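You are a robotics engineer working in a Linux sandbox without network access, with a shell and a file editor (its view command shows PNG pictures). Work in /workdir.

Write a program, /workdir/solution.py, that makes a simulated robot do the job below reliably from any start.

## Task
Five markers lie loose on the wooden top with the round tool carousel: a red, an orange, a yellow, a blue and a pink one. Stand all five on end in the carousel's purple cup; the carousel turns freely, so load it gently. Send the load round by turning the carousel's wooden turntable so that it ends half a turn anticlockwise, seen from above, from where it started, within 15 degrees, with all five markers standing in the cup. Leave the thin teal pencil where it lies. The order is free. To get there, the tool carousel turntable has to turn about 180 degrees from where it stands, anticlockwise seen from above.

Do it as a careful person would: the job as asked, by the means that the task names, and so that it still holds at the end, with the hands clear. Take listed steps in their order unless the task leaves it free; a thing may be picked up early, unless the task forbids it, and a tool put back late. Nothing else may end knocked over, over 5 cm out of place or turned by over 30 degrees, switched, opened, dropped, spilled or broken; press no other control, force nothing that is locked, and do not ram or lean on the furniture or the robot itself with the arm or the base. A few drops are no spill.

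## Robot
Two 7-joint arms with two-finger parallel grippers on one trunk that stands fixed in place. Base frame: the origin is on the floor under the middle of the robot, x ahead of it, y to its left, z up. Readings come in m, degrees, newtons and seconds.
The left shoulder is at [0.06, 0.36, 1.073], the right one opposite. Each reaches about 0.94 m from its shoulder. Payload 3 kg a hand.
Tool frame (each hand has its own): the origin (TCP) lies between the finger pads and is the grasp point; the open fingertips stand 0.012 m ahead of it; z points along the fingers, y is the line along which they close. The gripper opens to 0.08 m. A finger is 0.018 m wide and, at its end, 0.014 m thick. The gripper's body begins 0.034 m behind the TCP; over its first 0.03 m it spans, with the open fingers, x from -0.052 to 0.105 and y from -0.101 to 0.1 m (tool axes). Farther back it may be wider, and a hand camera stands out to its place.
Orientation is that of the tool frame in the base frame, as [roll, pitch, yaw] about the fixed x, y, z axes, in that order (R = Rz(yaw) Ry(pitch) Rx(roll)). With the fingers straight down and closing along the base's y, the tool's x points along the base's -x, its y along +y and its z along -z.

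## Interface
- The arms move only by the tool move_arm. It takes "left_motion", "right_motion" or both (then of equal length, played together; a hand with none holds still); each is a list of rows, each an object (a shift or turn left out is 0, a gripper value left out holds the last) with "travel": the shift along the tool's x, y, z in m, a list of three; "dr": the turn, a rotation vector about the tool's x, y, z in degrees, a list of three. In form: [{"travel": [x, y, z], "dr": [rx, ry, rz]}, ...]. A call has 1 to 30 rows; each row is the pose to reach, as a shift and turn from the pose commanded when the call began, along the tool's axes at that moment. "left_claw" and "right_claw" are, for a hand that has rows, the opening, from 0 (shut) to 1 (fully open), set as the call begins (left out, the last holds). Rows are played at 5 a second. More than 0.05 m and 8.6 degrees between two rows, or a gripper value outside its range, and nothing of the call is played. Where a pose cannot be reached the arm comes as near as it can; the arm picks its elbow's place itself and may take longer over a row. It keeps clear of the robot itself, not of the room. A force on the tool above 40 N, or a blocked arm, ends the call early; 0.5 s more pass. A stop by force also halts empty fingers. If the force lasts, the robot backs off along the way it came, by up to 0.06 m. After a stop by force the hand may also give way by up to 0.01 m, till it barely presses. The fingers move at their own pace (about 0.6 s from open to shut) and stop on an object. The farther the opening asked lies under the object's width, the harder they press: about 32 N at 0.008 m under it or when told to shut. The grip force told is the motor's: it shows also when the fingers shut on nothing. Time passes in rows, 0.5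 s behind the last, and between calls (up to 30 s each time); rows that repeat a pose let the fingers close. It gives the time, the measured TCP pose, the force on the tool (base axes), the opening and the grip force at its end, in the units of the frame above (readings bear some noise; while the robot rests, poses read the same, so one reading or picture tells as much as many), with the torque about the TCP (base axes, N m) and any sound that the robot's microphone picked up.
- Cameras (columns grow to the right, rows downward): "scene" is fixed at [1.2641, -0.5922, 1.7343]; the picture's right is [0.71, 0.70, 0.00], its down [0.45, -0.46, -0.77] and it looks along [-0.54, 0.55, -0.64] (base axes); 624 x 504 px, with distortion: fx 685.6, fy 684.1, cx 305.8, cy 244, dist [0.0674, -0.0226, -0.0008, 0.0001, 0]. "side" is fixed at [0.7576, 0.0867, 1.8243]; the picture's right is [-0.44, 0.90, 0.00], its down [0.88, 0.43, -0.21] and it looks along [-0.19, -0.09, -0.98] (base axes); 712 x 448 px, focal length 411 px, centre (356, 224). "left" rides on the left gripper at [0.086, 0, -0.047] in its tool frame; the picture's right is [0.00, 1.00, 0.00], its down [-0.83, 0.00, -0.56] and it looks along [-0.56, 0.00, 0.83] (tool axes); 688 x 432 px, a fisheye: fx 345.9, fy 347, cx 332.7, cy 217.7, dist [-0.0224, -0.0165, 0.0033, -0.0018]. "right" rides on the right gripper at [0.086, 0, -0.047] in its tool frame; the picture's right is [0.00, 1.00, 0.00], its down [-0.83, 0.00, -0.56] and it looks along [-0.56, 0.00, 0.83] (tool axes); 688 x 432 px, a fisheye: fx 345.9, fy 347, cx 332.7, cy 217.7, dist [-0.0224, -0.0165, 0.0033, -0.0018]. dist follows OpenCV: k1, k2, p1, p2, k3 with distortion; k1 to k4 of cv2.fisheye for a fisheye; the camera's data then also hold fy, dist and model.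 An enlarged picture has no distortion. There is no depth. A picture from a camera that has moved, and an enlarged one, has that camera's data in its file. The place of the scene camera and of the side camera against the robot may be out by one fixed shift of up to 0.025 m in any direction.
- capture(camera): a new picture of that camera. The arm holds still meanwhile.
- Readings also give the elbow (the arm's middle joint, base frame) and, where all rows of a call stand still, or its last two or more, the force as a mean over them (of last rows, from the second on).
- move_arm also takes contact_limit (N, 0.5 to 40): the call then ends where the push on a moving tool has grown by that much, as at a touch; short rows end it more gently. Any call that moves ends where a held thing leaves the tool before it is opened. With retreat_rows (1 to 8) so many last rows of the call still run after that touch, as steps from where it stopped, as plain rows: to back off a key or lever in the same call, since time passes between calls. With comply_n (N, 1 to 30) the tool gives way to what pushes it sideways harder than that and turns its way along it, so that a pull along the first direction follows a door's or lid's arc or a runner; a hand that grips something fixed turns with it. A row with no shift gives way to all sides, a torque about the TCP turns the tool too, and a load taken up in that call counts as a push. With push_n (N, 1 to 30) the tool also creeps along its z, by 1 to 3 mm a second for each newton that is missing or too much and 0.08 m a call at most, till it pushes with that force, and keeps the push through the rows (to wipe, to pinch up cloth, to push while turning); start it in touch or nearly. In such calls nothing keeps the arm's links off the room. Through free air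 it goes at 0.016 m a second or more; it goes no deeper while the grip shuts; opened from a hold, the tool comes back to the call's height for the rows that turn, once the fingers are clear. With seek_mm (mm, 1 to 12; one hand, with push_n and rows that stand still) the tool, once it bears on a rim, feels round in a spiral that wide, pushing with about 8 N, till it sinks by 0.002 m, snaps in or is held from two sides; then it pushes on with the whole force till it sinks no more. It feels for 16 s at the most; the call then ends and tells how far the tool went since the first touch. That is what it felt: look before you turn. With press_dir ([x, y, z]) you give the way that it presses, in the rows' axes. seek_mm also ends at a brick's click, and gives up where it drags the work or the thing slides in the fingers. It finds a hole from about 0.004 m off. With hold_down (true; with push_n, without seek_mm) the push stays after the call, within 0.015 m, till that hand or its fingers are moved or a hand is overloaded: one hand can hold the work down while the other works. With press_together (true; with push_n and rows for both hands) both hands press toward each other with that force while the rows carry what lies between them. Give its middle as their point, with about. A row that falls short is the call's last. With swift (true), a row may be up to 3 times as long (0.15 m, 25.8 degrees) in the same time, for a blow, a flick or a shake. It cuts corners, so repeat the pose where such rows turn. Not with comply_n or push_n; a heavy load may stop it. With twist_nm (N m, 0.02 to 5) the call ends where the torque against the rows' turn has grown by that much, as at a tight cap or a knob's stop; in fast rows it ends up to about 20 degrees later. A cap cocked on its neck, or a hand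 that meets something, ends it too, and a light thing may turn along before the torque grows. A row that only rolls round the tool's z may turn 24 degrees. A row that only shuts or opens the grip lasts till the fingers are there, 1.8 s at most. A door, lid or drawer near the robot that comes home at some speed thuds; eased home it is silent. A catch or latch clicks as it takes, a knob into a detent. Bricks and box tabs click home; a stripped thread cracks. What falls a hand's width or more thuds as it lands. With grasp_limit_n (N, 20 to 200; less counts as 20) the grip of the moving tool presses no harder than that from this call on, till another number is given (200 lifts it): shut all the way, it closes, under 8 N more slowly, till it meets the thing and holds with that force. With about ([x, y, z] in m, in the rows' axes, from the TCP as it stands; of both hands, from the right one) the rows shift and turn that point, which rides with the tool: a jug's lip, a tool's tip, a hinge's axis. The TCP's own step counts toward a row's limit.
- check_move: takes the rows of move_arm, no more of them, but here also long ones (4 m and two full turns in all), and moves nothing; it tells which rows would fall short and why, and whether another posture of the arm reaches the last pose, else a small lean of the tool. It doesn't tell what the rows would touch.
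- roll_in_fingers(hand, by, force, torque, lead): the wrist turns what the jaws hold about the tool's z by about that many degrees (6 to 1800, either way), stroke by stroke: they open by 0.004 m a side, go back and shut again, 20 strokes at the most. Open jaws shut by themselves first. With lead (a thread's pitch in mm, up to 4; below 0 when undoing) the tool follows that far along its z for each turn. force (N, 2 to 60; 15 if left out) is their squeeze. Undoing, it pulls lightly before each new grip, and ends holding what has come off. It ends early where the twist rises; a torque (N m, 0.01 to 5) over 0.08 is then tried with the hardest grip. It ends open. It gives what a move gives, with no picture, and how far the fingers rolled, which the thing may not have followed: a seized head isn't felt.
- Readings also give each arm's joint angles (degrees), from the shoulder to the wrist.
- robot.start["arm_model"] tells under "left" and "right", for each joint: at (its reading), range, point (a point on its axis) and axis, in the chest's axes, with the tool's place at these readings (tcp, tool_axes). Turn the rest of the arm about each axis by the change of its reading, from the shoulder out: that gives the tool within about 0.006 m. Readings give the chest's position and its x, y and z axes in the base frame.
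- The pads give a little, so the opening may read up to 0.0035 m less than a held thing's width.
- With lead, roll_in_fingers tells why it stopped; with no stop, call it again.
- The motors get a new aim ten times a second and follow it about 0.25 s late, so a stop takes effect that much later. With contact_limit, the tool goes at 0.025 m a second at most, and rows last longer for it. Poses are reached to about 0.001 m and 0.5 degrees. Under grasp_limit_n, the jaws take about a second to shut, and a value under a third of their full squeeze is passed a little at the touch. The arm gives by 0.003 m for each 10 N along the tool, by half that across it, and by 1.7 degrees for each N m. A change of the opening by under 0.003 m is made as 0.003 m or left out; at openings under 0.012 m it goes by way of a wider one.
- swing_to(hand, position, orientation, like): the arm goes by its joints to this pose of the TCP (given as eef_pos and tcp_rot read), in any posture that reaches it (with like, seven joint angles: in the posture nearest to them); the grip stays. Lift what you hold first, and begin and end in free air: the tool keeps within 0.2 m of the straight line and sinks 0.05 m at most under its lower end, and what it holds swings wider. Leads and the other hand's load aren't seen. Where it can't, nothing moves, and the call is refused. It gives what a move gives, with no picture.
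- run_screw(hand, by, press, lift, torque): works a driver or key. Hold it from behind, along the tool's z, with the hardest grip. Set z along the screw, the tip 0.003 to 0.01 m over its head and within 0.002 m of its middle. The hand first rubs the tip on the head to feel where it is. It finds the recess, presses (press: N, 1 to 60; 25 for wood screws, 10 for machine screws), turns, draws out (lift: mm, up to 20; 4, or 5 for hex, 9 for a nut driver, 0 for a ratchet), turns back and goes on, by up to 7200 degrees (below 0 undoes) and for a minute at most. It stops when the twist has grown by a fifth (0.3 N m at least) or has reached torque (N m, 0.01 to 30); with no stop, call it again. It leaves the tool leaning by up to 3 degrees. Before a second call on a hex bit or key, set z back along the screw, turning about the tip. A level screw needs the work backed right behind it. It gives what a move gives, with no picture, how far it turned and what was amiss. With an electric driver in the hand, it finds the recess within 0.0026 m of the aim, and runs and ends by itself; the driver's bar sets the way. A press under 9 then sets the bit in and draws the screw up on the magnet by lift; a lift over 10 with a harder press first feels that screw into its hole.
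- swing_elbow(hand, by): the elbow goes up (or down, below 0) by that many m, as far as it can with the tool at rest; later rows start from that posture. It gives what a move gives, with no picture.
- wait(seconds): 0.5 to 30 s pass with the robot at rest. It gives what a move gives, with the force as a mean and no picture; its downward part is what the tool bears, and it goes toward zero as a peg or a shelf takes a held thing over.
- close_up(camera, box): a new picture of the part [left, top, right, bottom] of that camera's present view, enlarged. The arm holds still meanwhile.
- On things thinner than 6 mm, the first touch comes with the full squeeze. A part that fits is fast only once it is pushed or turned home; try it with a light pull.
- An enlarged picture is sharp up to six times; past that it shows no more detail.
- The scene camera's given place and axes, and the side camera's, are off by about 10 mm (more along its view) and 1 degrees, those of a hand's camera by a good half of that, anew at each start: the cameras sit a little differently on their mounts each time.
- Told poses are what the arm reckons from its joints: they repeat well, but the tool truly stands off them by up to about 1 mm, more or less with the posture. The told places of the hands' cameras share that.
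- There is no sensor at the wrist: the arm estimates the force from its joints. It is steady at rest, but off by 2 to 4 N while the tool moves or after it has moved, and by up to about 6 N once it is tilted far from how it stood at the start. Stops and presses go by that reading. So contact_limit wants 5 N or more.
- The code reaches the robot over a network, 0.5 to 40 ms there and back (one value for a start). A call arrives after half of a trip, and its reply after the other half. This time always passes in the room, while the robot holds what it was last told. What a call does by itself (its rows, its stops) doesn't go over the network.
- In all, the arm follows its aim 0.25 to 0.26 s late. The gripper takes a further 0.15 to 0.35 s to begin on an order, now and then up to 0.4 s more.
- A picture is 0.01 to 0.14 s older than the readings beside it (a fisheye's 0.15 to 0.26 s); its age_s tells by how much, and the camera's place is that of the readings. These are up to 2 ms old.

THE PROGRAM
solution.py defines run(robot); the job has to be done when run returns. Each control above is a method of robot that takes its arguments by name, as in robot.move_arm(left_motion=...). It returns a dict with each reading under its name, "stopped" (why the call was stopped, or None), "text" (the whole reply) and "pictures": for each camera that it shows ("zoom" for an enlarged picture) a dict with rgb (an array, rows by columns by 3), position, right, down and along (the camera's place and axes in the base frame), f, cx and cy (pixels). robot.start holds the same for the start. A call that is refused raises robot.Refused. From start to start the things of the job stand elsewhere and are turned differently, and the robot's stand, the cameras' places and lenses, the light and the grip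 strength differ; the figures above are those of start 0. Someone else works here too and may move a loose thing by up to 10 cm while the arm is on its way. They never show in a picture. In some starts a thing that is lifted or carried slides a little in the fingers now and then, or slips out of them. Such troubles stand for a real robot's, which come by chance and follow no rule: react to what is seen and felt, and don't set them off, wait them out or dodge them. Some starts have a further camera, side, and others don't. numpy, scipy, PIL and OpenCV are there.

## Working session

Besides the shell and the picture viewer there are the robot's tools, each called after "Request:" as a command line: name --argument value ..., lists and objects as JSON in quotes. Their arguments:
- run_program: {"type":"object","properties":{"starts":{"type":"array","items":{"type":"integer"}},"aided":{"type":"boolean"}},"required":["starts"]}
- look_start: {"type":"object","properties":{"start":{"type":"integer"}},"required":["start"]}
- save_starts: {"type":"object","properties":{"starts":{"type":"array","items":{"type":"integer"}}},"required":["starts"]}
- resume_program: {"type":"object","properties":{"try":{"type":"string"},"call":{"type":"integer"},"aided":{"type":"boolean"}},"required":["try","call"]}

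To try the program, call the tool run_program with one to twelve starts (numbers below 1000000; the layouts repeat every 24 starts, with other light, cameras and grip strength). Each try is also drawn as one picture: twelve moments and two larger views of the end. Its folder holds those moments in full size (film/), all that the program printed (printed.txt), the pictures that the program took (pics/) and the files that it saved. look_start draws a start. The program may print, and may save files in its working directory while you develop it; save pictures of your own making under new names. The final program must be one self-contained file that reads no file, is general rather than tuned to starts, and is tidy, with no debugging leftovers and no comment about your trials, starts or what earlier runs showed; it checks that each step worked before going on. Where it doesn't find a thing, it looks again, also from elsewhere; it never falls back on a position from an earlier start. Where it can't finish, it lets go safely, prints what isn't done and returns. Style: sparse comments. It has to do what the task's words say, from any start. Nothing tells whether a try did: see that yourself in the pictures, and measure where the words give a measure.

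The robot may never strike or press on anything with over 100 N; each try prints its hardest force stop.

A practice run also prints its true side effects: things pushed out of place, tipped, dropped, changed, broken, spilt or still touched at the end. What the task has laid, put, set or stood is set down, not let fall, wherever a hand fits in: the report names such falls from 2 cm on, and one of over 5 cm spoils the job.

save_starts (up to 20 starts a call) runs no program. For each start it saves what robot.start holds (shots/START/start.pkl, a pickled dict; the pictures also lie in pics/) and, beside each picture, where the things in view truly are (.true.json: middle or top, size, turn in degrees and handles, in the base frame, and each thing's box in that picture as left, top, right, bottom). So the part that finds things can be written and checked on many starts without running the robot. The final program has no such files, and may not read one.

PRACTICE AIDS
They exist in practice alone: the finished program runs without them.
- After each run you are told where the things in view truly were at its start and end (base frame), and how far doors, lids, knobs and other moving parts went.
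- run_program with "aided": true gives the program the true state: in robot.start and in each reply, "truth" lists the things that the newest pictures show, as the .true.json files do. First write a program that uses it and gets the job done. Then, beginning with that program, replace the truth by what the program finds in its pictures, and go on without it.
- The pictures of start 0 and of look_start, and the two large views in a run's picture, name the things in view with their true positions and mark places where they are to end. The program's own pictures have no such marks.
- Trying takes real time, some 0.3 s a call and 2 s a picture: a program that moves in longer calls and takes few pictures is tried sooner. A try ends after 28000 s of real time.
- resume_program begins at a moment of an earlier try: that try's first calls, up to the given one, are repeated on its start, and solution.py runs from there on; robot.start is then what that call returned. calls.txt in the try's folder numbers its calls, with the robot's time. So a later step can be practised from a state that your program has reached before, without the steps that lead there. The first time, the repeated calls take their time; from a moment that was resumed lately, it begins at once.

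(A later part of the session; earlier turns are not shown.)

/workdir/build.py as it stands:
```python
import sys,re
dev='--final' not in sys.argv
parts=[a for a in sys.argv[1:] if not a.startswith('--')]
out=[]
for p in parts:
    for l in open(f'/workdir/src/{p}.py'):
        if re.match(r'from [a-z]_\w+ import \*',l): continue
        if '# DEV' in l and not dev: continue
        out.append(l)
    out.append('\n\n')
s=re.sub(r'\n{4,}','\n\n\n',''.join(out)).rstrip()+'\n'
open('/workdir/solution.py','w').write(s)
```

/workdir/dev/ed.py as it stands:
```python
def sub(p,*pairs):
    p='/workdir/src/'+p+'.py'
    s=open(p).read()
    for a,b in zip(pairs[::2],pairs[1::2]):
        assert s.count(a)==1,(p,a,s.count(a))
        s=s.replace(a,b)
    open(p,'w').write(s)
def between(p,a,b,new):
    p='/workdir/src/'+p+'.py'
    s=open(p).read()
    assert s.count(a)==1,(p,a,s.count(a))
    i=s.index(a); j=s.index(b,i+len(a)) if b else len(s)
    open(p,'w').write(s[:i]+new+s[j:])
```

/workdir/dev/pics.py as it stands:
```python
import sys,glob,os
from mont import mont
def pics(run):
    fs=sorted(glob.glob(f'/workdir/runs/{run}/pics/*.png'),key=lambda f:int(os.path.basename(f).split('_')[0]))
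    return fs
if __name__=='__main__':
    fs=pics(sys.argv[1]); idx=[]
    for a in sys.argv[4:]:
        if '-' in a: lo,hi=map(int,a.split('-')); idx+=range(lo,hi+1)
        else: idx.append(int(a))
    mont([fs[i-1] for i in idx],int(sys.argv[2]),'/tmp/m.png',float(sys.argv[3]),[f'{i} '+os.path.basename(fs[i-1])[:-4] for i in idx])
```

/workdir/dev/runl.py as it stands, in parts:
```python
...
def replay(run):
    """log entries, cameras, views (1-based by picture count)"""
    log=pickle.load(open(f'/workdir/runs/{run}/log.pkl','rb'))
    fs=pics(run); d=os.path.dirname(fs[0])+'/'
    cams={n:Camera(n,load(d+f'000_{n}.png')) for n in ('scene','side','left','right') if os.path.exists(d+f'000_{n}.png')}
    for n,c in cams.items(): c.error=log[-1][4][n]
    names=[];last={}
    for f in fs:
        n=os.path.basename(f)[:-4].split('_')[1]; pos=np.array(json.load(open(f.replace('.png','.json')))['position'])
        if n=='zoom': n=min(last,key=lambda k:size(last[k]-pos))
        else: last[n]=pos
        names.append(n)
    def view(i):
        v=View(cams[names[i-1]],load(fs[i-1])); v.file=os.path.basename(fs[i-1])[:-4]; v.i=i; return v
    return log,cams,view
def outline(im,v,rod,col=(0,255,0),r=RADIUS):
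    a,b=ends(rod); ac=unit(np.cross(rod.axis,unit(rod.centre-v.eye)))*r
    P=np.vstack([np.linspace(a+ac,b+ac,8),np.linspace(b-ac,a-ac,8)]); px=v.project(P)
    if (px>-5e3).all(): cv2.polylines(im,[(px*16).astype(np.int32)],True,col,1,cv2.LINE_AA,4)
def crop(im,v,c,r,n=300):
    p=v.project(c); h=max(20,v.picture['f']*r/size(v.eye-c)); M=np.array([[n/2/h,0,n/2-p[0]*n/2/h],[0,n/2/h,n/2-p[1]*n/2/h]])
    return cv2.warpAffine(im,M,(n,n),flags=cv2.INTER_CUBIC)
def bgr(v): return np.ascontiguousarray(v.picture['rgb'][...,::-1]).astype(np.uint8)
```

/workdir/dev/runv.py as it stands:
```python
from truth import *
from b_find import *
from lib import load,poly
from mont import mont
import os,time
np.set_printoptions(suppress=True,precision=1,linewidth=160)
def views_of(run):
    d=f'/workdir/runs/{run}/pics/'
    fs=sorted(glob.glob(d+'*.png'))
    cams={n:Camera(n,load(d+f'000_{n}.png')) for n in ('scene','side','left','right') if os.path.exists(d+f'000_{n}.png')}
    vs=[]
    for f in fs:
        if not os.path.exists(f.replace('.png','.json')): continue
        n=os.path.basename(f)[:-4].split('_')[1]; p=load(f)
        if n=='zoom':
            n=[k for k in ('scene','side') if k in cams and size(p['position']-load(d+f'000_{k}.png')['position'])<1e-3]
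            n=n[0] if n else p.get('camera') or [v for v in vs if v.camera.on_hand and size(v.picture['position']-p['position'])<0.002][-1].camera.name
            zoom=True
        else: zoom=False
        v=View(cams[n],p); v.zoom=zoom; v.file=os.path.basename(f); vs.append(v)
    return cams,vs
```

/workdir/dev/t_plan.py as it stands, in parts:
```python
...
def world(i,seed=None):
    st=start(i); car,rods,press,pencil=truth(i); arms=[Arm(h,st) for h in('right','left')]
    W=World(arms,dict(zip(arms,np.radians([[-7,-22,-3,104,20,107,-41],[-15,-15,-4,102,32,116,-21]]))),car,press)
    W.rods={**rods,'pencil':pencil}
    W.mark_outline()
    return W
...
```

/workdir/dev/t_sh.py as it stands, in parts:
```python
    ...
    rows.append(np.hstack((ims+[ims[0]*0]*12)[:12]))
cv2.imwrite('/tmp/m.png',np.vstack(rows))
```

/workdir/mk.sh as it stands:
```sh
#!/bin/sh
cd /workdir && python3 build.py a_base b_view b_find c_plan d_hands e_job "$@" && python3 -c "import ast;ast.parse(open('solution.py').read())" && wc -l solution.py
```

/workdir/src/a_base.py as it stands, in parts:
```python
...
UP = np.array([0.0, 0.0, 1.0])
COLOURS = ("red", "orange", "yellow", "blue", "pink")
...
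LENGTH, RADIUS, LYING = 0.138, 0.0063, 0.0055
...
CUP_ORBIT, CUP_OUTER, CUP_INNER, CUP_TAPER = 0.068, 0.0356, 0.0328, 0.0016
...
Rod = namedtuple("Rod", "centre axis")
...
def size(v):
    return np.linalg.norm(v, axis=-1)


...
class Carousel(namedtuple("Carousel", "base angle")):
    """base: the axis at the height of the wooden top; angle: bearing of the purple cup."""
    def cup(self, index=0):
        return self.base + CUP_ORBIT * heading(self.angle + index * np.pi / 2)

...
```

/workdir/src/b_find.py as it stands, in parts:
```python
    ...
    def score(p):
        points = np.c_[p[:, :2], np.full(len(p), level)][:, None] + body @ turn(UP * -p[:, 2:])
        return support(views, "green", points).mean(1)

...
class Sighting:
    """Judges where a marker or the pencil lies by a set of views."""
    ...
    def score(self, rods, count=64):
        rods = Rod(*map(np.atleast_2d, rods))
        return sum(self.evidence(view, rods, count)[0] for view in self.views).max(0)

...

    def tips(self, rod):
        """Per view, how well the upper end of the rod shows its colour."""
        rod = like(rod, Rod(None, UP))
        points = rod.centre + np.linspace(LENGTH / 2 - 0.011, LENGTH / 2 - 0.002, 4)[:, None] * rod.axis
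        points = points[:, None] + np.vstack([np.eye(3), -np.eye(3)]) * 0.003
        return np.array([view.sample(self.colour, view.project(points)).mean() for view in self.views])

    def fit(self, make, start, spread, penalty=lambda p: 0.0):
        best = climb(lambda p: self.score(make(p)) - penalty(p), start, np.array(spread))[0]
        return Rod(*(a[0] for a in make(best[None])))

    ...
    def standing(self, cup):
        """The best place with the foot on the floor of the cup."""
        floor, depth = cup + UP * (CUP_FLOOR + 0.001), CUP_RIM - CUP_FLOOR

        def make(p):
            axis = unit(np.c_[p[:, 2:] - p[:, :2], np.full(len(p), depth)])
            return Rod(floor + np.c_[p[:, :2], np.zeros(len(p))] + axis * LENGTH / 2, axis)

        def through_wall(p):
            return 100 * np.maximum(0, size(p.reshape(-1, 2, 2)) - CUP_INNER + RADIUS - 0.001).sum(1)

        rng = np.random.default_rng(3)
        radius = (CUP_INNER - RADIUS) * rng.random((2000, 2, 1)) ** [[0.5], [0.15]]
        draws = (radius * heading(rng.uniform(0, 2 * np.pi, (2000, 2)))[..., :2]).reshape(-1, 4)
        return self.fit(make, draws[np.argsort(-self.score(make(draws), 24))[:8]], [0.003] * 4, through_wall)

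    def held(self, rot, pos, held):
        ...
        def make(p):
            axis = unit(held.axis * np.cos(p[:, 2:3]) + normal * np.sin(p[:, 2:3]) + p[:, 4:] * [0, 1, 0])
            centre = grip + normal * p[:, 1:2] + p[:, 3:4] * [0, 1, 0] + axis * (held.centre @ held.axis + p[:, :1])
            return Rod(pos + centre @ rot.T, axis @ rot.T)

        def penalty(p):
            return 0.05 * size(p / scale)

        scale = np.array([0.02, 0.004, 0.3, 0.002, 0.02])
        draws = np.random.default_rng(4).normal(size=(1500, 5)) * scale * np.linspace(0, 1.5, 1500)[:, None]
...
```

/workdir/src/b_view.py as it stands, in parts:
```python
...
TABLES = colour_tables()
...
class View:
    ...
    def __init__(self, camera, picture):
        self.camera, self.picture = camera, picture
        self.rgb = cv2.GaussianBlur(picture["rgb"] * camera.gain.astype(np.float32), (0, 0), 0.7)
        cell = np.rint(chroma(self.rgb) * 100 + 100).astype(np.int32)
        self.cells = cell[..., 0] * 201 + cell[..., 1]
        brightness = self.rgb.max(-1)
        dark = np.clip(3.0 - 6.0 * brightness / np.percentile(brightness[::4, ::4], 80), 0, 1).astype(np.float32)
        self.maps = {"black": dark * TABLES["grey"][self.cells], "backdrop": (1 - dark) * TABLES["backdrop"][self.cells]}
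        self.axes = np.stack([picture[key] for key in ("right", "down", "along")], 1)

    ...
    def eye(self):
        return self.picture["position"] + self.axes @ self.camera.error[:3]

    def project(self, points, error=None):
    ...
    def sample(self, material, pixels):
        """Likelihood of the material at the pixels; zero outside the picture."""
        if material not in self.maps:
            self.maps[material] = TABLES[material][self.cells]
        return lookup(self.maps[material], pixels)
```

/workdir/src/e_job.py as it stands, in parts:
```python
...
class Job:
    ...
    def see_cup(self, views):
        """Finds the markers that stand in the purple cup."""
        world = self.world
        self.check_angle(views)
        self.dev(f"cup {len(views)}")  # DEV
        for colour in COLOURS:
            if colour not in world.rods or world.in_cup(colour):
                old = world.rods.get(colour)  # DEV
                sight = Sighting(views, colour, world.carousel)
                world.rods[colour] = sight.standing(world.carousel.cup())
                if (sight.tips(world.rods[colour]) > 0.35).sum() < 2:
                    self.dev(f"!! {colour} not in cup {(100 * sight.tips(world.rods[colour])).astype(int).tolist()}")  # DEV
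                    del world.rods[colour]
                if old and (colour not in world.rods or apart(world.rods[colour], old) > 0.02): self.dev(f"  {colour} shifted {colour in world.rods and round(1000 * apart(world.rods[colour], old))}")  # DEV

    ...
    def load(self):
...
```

```bash
cd /workdir/dev && export OMP_NUM_THREADS=1 OPENBLAS_NUM_THREADS=1 && cat > t_cupx.py <<'EOF'
import sys
from runl import *
rows=[]
for spec in sys.argv[1:]:
    run,count,colour=spec.split(':'); count=int(count)
    log,cams,view=replay(run)
    e=[e for e in log if e[5]==count and e[1].startswith('cup')][0]
    n=int(e[1].split()[1]); car=Carousel(*e[3]); views=[view(i) for i in range(count-n+1,count+1)]
    S=Sighting(views,colour,car); rod=S.standing(car.cup()); print(run,S.score(rod),S.tips(rod).round(2),(1000*(rod.centre-car.cup())).round())
    later=[x for x in log if x[5]>count and colour in x[2]][0]; good=Rod(*later[2][colour]); print('  later',later[1],S.score(good),S.tips(good).round(2),(1000*(good.centre-car.cup())).round())
    ims=[];ms=[]
    for v in views:
        im=bgr(v); outline(im,v,rod,(255,255,255)); outline(im,v,good); ims.append(crop(im,v,car.cup()+UP*0.11,0.08,280))
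        v.sample(colour,np.zeros((1,2))); ms.append(crop(cv2.cvtColor((v.maps[colour]*255).astype(np.uint8),cv2.COLOR_GRAY2BGR),v,car.cup()+UP*0.11,0.08,280))
    for r in (ims,ms): rows.append(np.hstack((r+[r[0]*0]*5)[:5]))
cv2.imwrite('/tmp/m.png',np.vstack(rows))
EOF
python3 t_cupx.py 022_start18:78:yellow 022_start20:58:orange
```

```text
022_start18 [0.2] [0. 0. 0. 0. 0.] [-12.  -8.  92.]
  later cup 5 [0.2] [0.4 0.9 0.  0.  1. ] [20.  8. 94.]
022_start20 [0.2] [0. 0. 0. 0. 0.] [-11.  18.  99.]
  later == blue right A9 direct=True open=0.032 drag=0.00 cost=1.0 [0.2] [0.  0.8 0.7 0.9 0. ] [ 23. -13.  99.]
```

View /tmp/m.png

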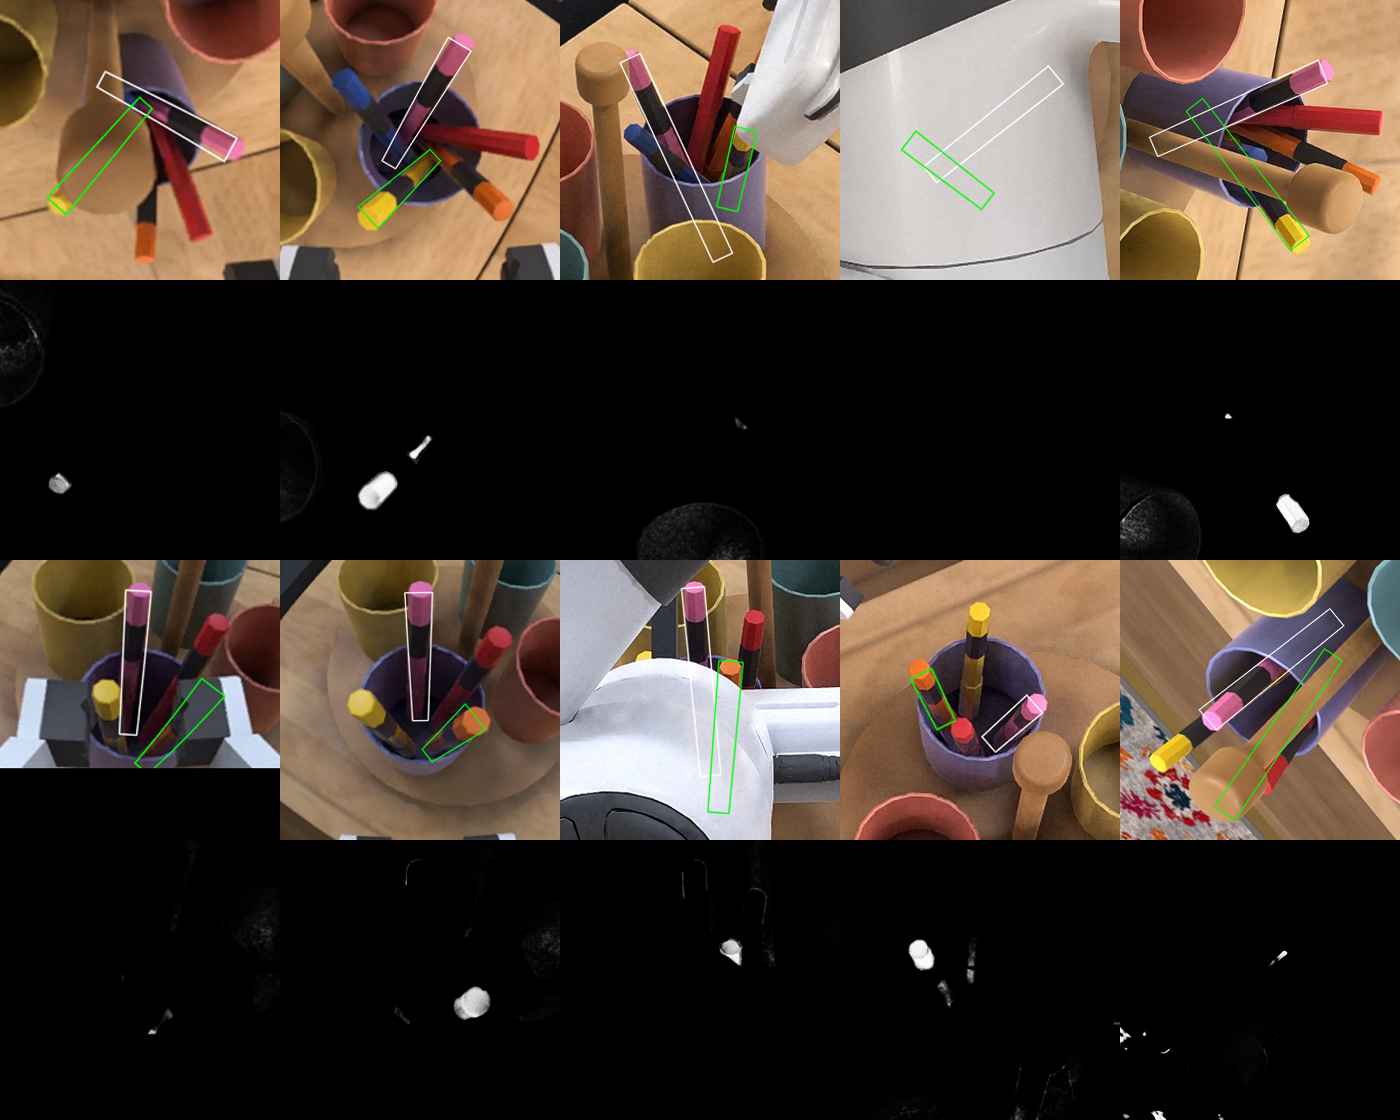

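```bash
cd /workdir/dev && export OMP_NUM_THREADS=1 OPENBLAS_NUM_THREADS=1 && python3 - <<'EOF'
from ed import *
between('b_find','    def tips(self, rod):','    def fit(','''    def tips(self, rods):
        """Per view, how well the upper end of each rod shows its colour."""
        centre, axis = map(np.atleast_2d, rods)
        along = np.linspace(LENGTH / 2 - 0.011, LENGTH / 2 - 0.002, 4)[:, None, None] * np.where(axis[:, 2:] < 0, -1, 1)
        points = centre + along * axis + 0.003 * np.vstack([np.eye(3), -np.eye(3)])[:, None, None]
        return np.array([view.sample(self.colour, view.project(points)).mean((0, 1)) for view in self.views])

''')
sub('b_find','''        def through_wall(p):
            return 100 * np.maximum(0, size(p.reshape(-1, 2, 2)) - CUP_INNER + RADIUS - 0.001).sum(1)
''','''        def penalty(p):
            through_wall = np.maximum(0, size(p.reshape(-1, 2, 2)) - CUP_INNER + RADIUS - 0.001).sum(1)
            return 100 * through_wall - 0.12 * self.tips(make(p)).sum(0)
''','''        return self.fit(make, draws[np.argsort(-self.score(make(draws), 24))[:8]], [0.003] * 4, through_wall)''',
'''        return self.fit(make, draws[np.argsort(penalty(draws) - self.score(make(draws), 24))[:8]], [0.003] * 4, penalty)''')
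sub('e_job','(100 * sight.tips(world.rods[colour])).astype(int).tolist()','(100 * sight.tips(world.rods[colour])).astype(int).ravel().tolist()')
EOF
cat > t_cupall.py <<'EOF'
import sys,glob
from runl import *
E=[];O=[]
for run in sorted(r.split('/')[-1] for p in sys.argv[1:] for r in glob.glob('/workdir/runs/'+p)):
    log,cams,view=replay(run)
    for k,e in enumerate(log):
        if not e[1].startswith('cup'): continue
        count=e[5]; n=int(e[1].split()[1]); car=Carousel(*e[3]); views=[view(i) for i in range(count-n+1,count+1)]
        T=np.array([t['centre'] for t in e[6] if t['name']=='marker']+[[9,9,9]])
        after=[x for x in log[k+1:] if not x[1].startswith(('!!','  '))]
        for c in COLOURS:
            S=Sighting(views,c,car)
            incup=c in e[2] and e[2][c][0][2]>0.92
            if not incup and (k%3): continue
            rod=S.standing(car.cup()); tp=np.sort(S.tips(rod).ravel())[-2]
            if not incup:
                if c in e[2] and tp>0.1: print('  absent but tip',run,count,c,round(float(tp),2))
                continue
            err=1000*size(T-rod.centre).min()
            old=1000*size(T-after[0][2][c][0]).min() if after and c in after[0][2] else np.nan
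            if err<50: E.append(err); O.append(old)
            if 7<err<50 or tp<0.5: print(run,count,c,round(err,1),round(old,1),round(float(tp),2))
print(len(E),np.percentile(E,[50,90,99]),np.nanpercentile(O,[50,90,99]))
EOF
(python3 t_cupall.py '021*' > /tmp/a.txt &) ; python3 t_cupall.py '022*'; sleep 5; cat /tmp/a.txt
```

```text
022_start18 69 pink 12.6 12.4 0.99
022_start19 58 orange 9.9 2.0 0.88
022_start20 38 orange 7.3 6.8 0.88
022_start20 67 yellow 8.1 8.3 0.86
022_start20 77 yellow 7.3 10.7 0.88
022_start23 49 orange 9.1 3.6 0.9
022_start23 79 yellow 8.5 nan 0.91
  absent but tip 022_start6 28 pink 0.21
022_start6 48 orange 7.5 7.4 0.77
022_start7 58 blue 7.2 8.8 0.99
172 [2.2 5.6 9.3] [ 2.2  5.6 10.1]
021_start12 69 yellow 8.7 8.6 0.88
021_start12 69 pink 8.3 5.5 0.99
021_start14 93 yellow 7.4 nan 0.92
  absent but tip 021_start15 28 orange 0.12
  absent but tip 021_start15 54 pink 0.42
  absent but tip 021_start15 64 pink 0.83
021_start17 49 orange 14.5 14.5 0.86
120 [2.  4.8 8.6] [1.9 4.8 9.3]
```

```bash
cd /workdir/dev && export OMP_NUM_THREADS=1 OPENBLAS_NUM_THREADS=1 && python3 t_cupx.py 021_start15:64:pink 021_start15:54:pink
```

```text
021_start15 [0.3] [[1. ]
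 [0.8]
 [0. ]
 [0. ]
 [0. ]] [ -9. -11.  99.]
  later hover 2.8 [1.3] [[0.7]
 [0.9]
 [0. ]
 [0. ]
 [0. ]] [177. 234.   6.]
021_start15 [0.2] [[0. ]
 [0.7]
 [0.4]
 [0.4]
 [0. ]] [ 19.  -1. 100.]
  later hover 4.6 [1.1] [[0.7]
 [0.8]
 [0. ]
 [0. ]
 [0. ]] [178. 235.   6.]
```

View /tmp/m.png

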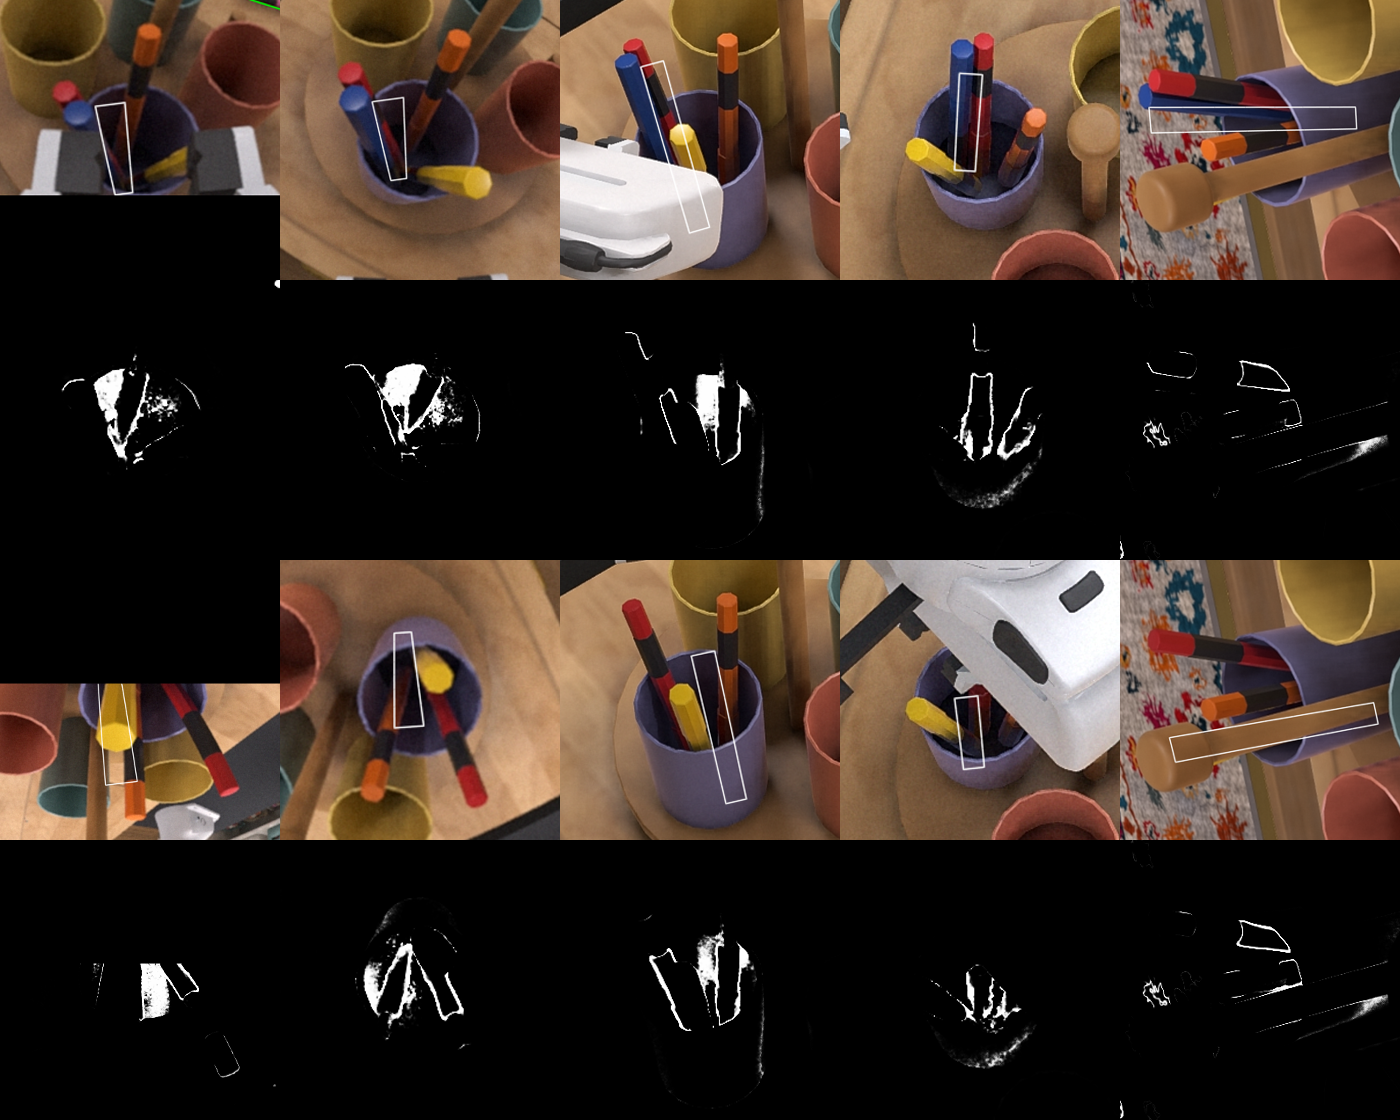

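```bash
cd /workdir/dev && export OMP_NUM_THREADS=1 OPENBLAS_NUM_THREADS=1 && python3 - <<'EOF'
from ed import *
sub('b_find','''        return np.array([view.sample(self.colour, view.project(points)).mean((0, 1)) for view in self.views])
''','''        pixels = [view.project(points) for view in self.views]
        return np.mean([view.sample(self.colour, p) * view.sample("lit", p) for view, p in zip(self.views, pixels)], (1, 2))
''')
sub('b_view','''        self.maps = {"black": dark * TABLES["grey"][self.cells], "backdrop": (1 - dark) * TABLES["backdrop"][self.cells]}
''','''        self.maps = {"lit": 1 - dark, "black": dark * TABLES["grey"][self.cells],
                     "backdrop": (1 - dark) * TABLES["backdrop"][self.cells]}
''')
EOF
sed -i 's/if not incup and (k%3): continue/pass/' t_cupall.py
(python3 t_cupall.py '021*' '015_start[145]' > /tmp/a.txt; echo done >> /tmp/a.txt) & python3 t_cupall.py '022*' '011_start*[13]'; wait; cat /tmp/a.txt
```

```text
011_start3 89 orange 7.5 nan 0.97
022_start18 69 pink 12.8 12.4 0.98
022_start20 38 orange 7.3 6.8 0.88
022_start20 67 yellow 8.1 8.3 0.86
022_start20 77 yellow 7.3 10.7 0.88
  absent but tip 022_start21 28 red 0.17
022_start23 49 orange 9.1 3.6 0.9
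022_start23 79 yellow 8.5 nan 0.91
  absent but tip 022_start6 28 pink 0.17
  absent but tip 022_start6 38 pink 0.17
022_start6 48 orange 7.2 7.4 0.77
022_start7 58 blue 7.1 8.8 0.98
212 [2.1 5.6 8.5] [2.  5.6 9.5]
021_start12 69 yellow 8.6 8.6 0.88
021_start12 69 pink 8.3 5.5 0.99
021_start12 78 blue 1.4 nan 0.41
021_start14 93 yellow 7.4 nan 0.92
  absent but tip 021_start17 38 pink 0.19
021_start17 49 orange 14.5 14.5 0.86
180 [1.9 5.  8.4] [1.9 4.7 8. ]
done
```

```bash
cd /workdir && sed -i 's/(sight.tips(world.rods\[colour\]) > 0.35)/(sight.tips(world.rods[colour]) > 0.3)/' src/e_job.py && ./mk.sh && python3 - <<'EOF'
import json,glob
for f in glob.glob('/workdir/shots/0/pics/*scene.true.json'):
    d=json.load(open(f))
    for t in (d if isinstance(d,list) else d.get('things',d)):
        if 'carousel' in t['name']: print(t)
EOF
```

```text
1691 solution.py
{'name': 'empty carousel cup', 'top': [0.544, -0.06, 0.88], 'size': [0.046, 0.046], 'yaw': 0.0}
{'name': 'tool carousel turntable', 'centre': [0.545, 0.009, 0.892], 'handles': [[0.619, 0.083, 0.91]], 'moves': 'turns', 'axis': [0.0, 0.0, 1.0], 'pivot': [0.544, 0.008, 0.87], 'now': 0.0, 'shut_open': [0.0, 360.0], 'box': [195, 176, 322, 317]}
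```

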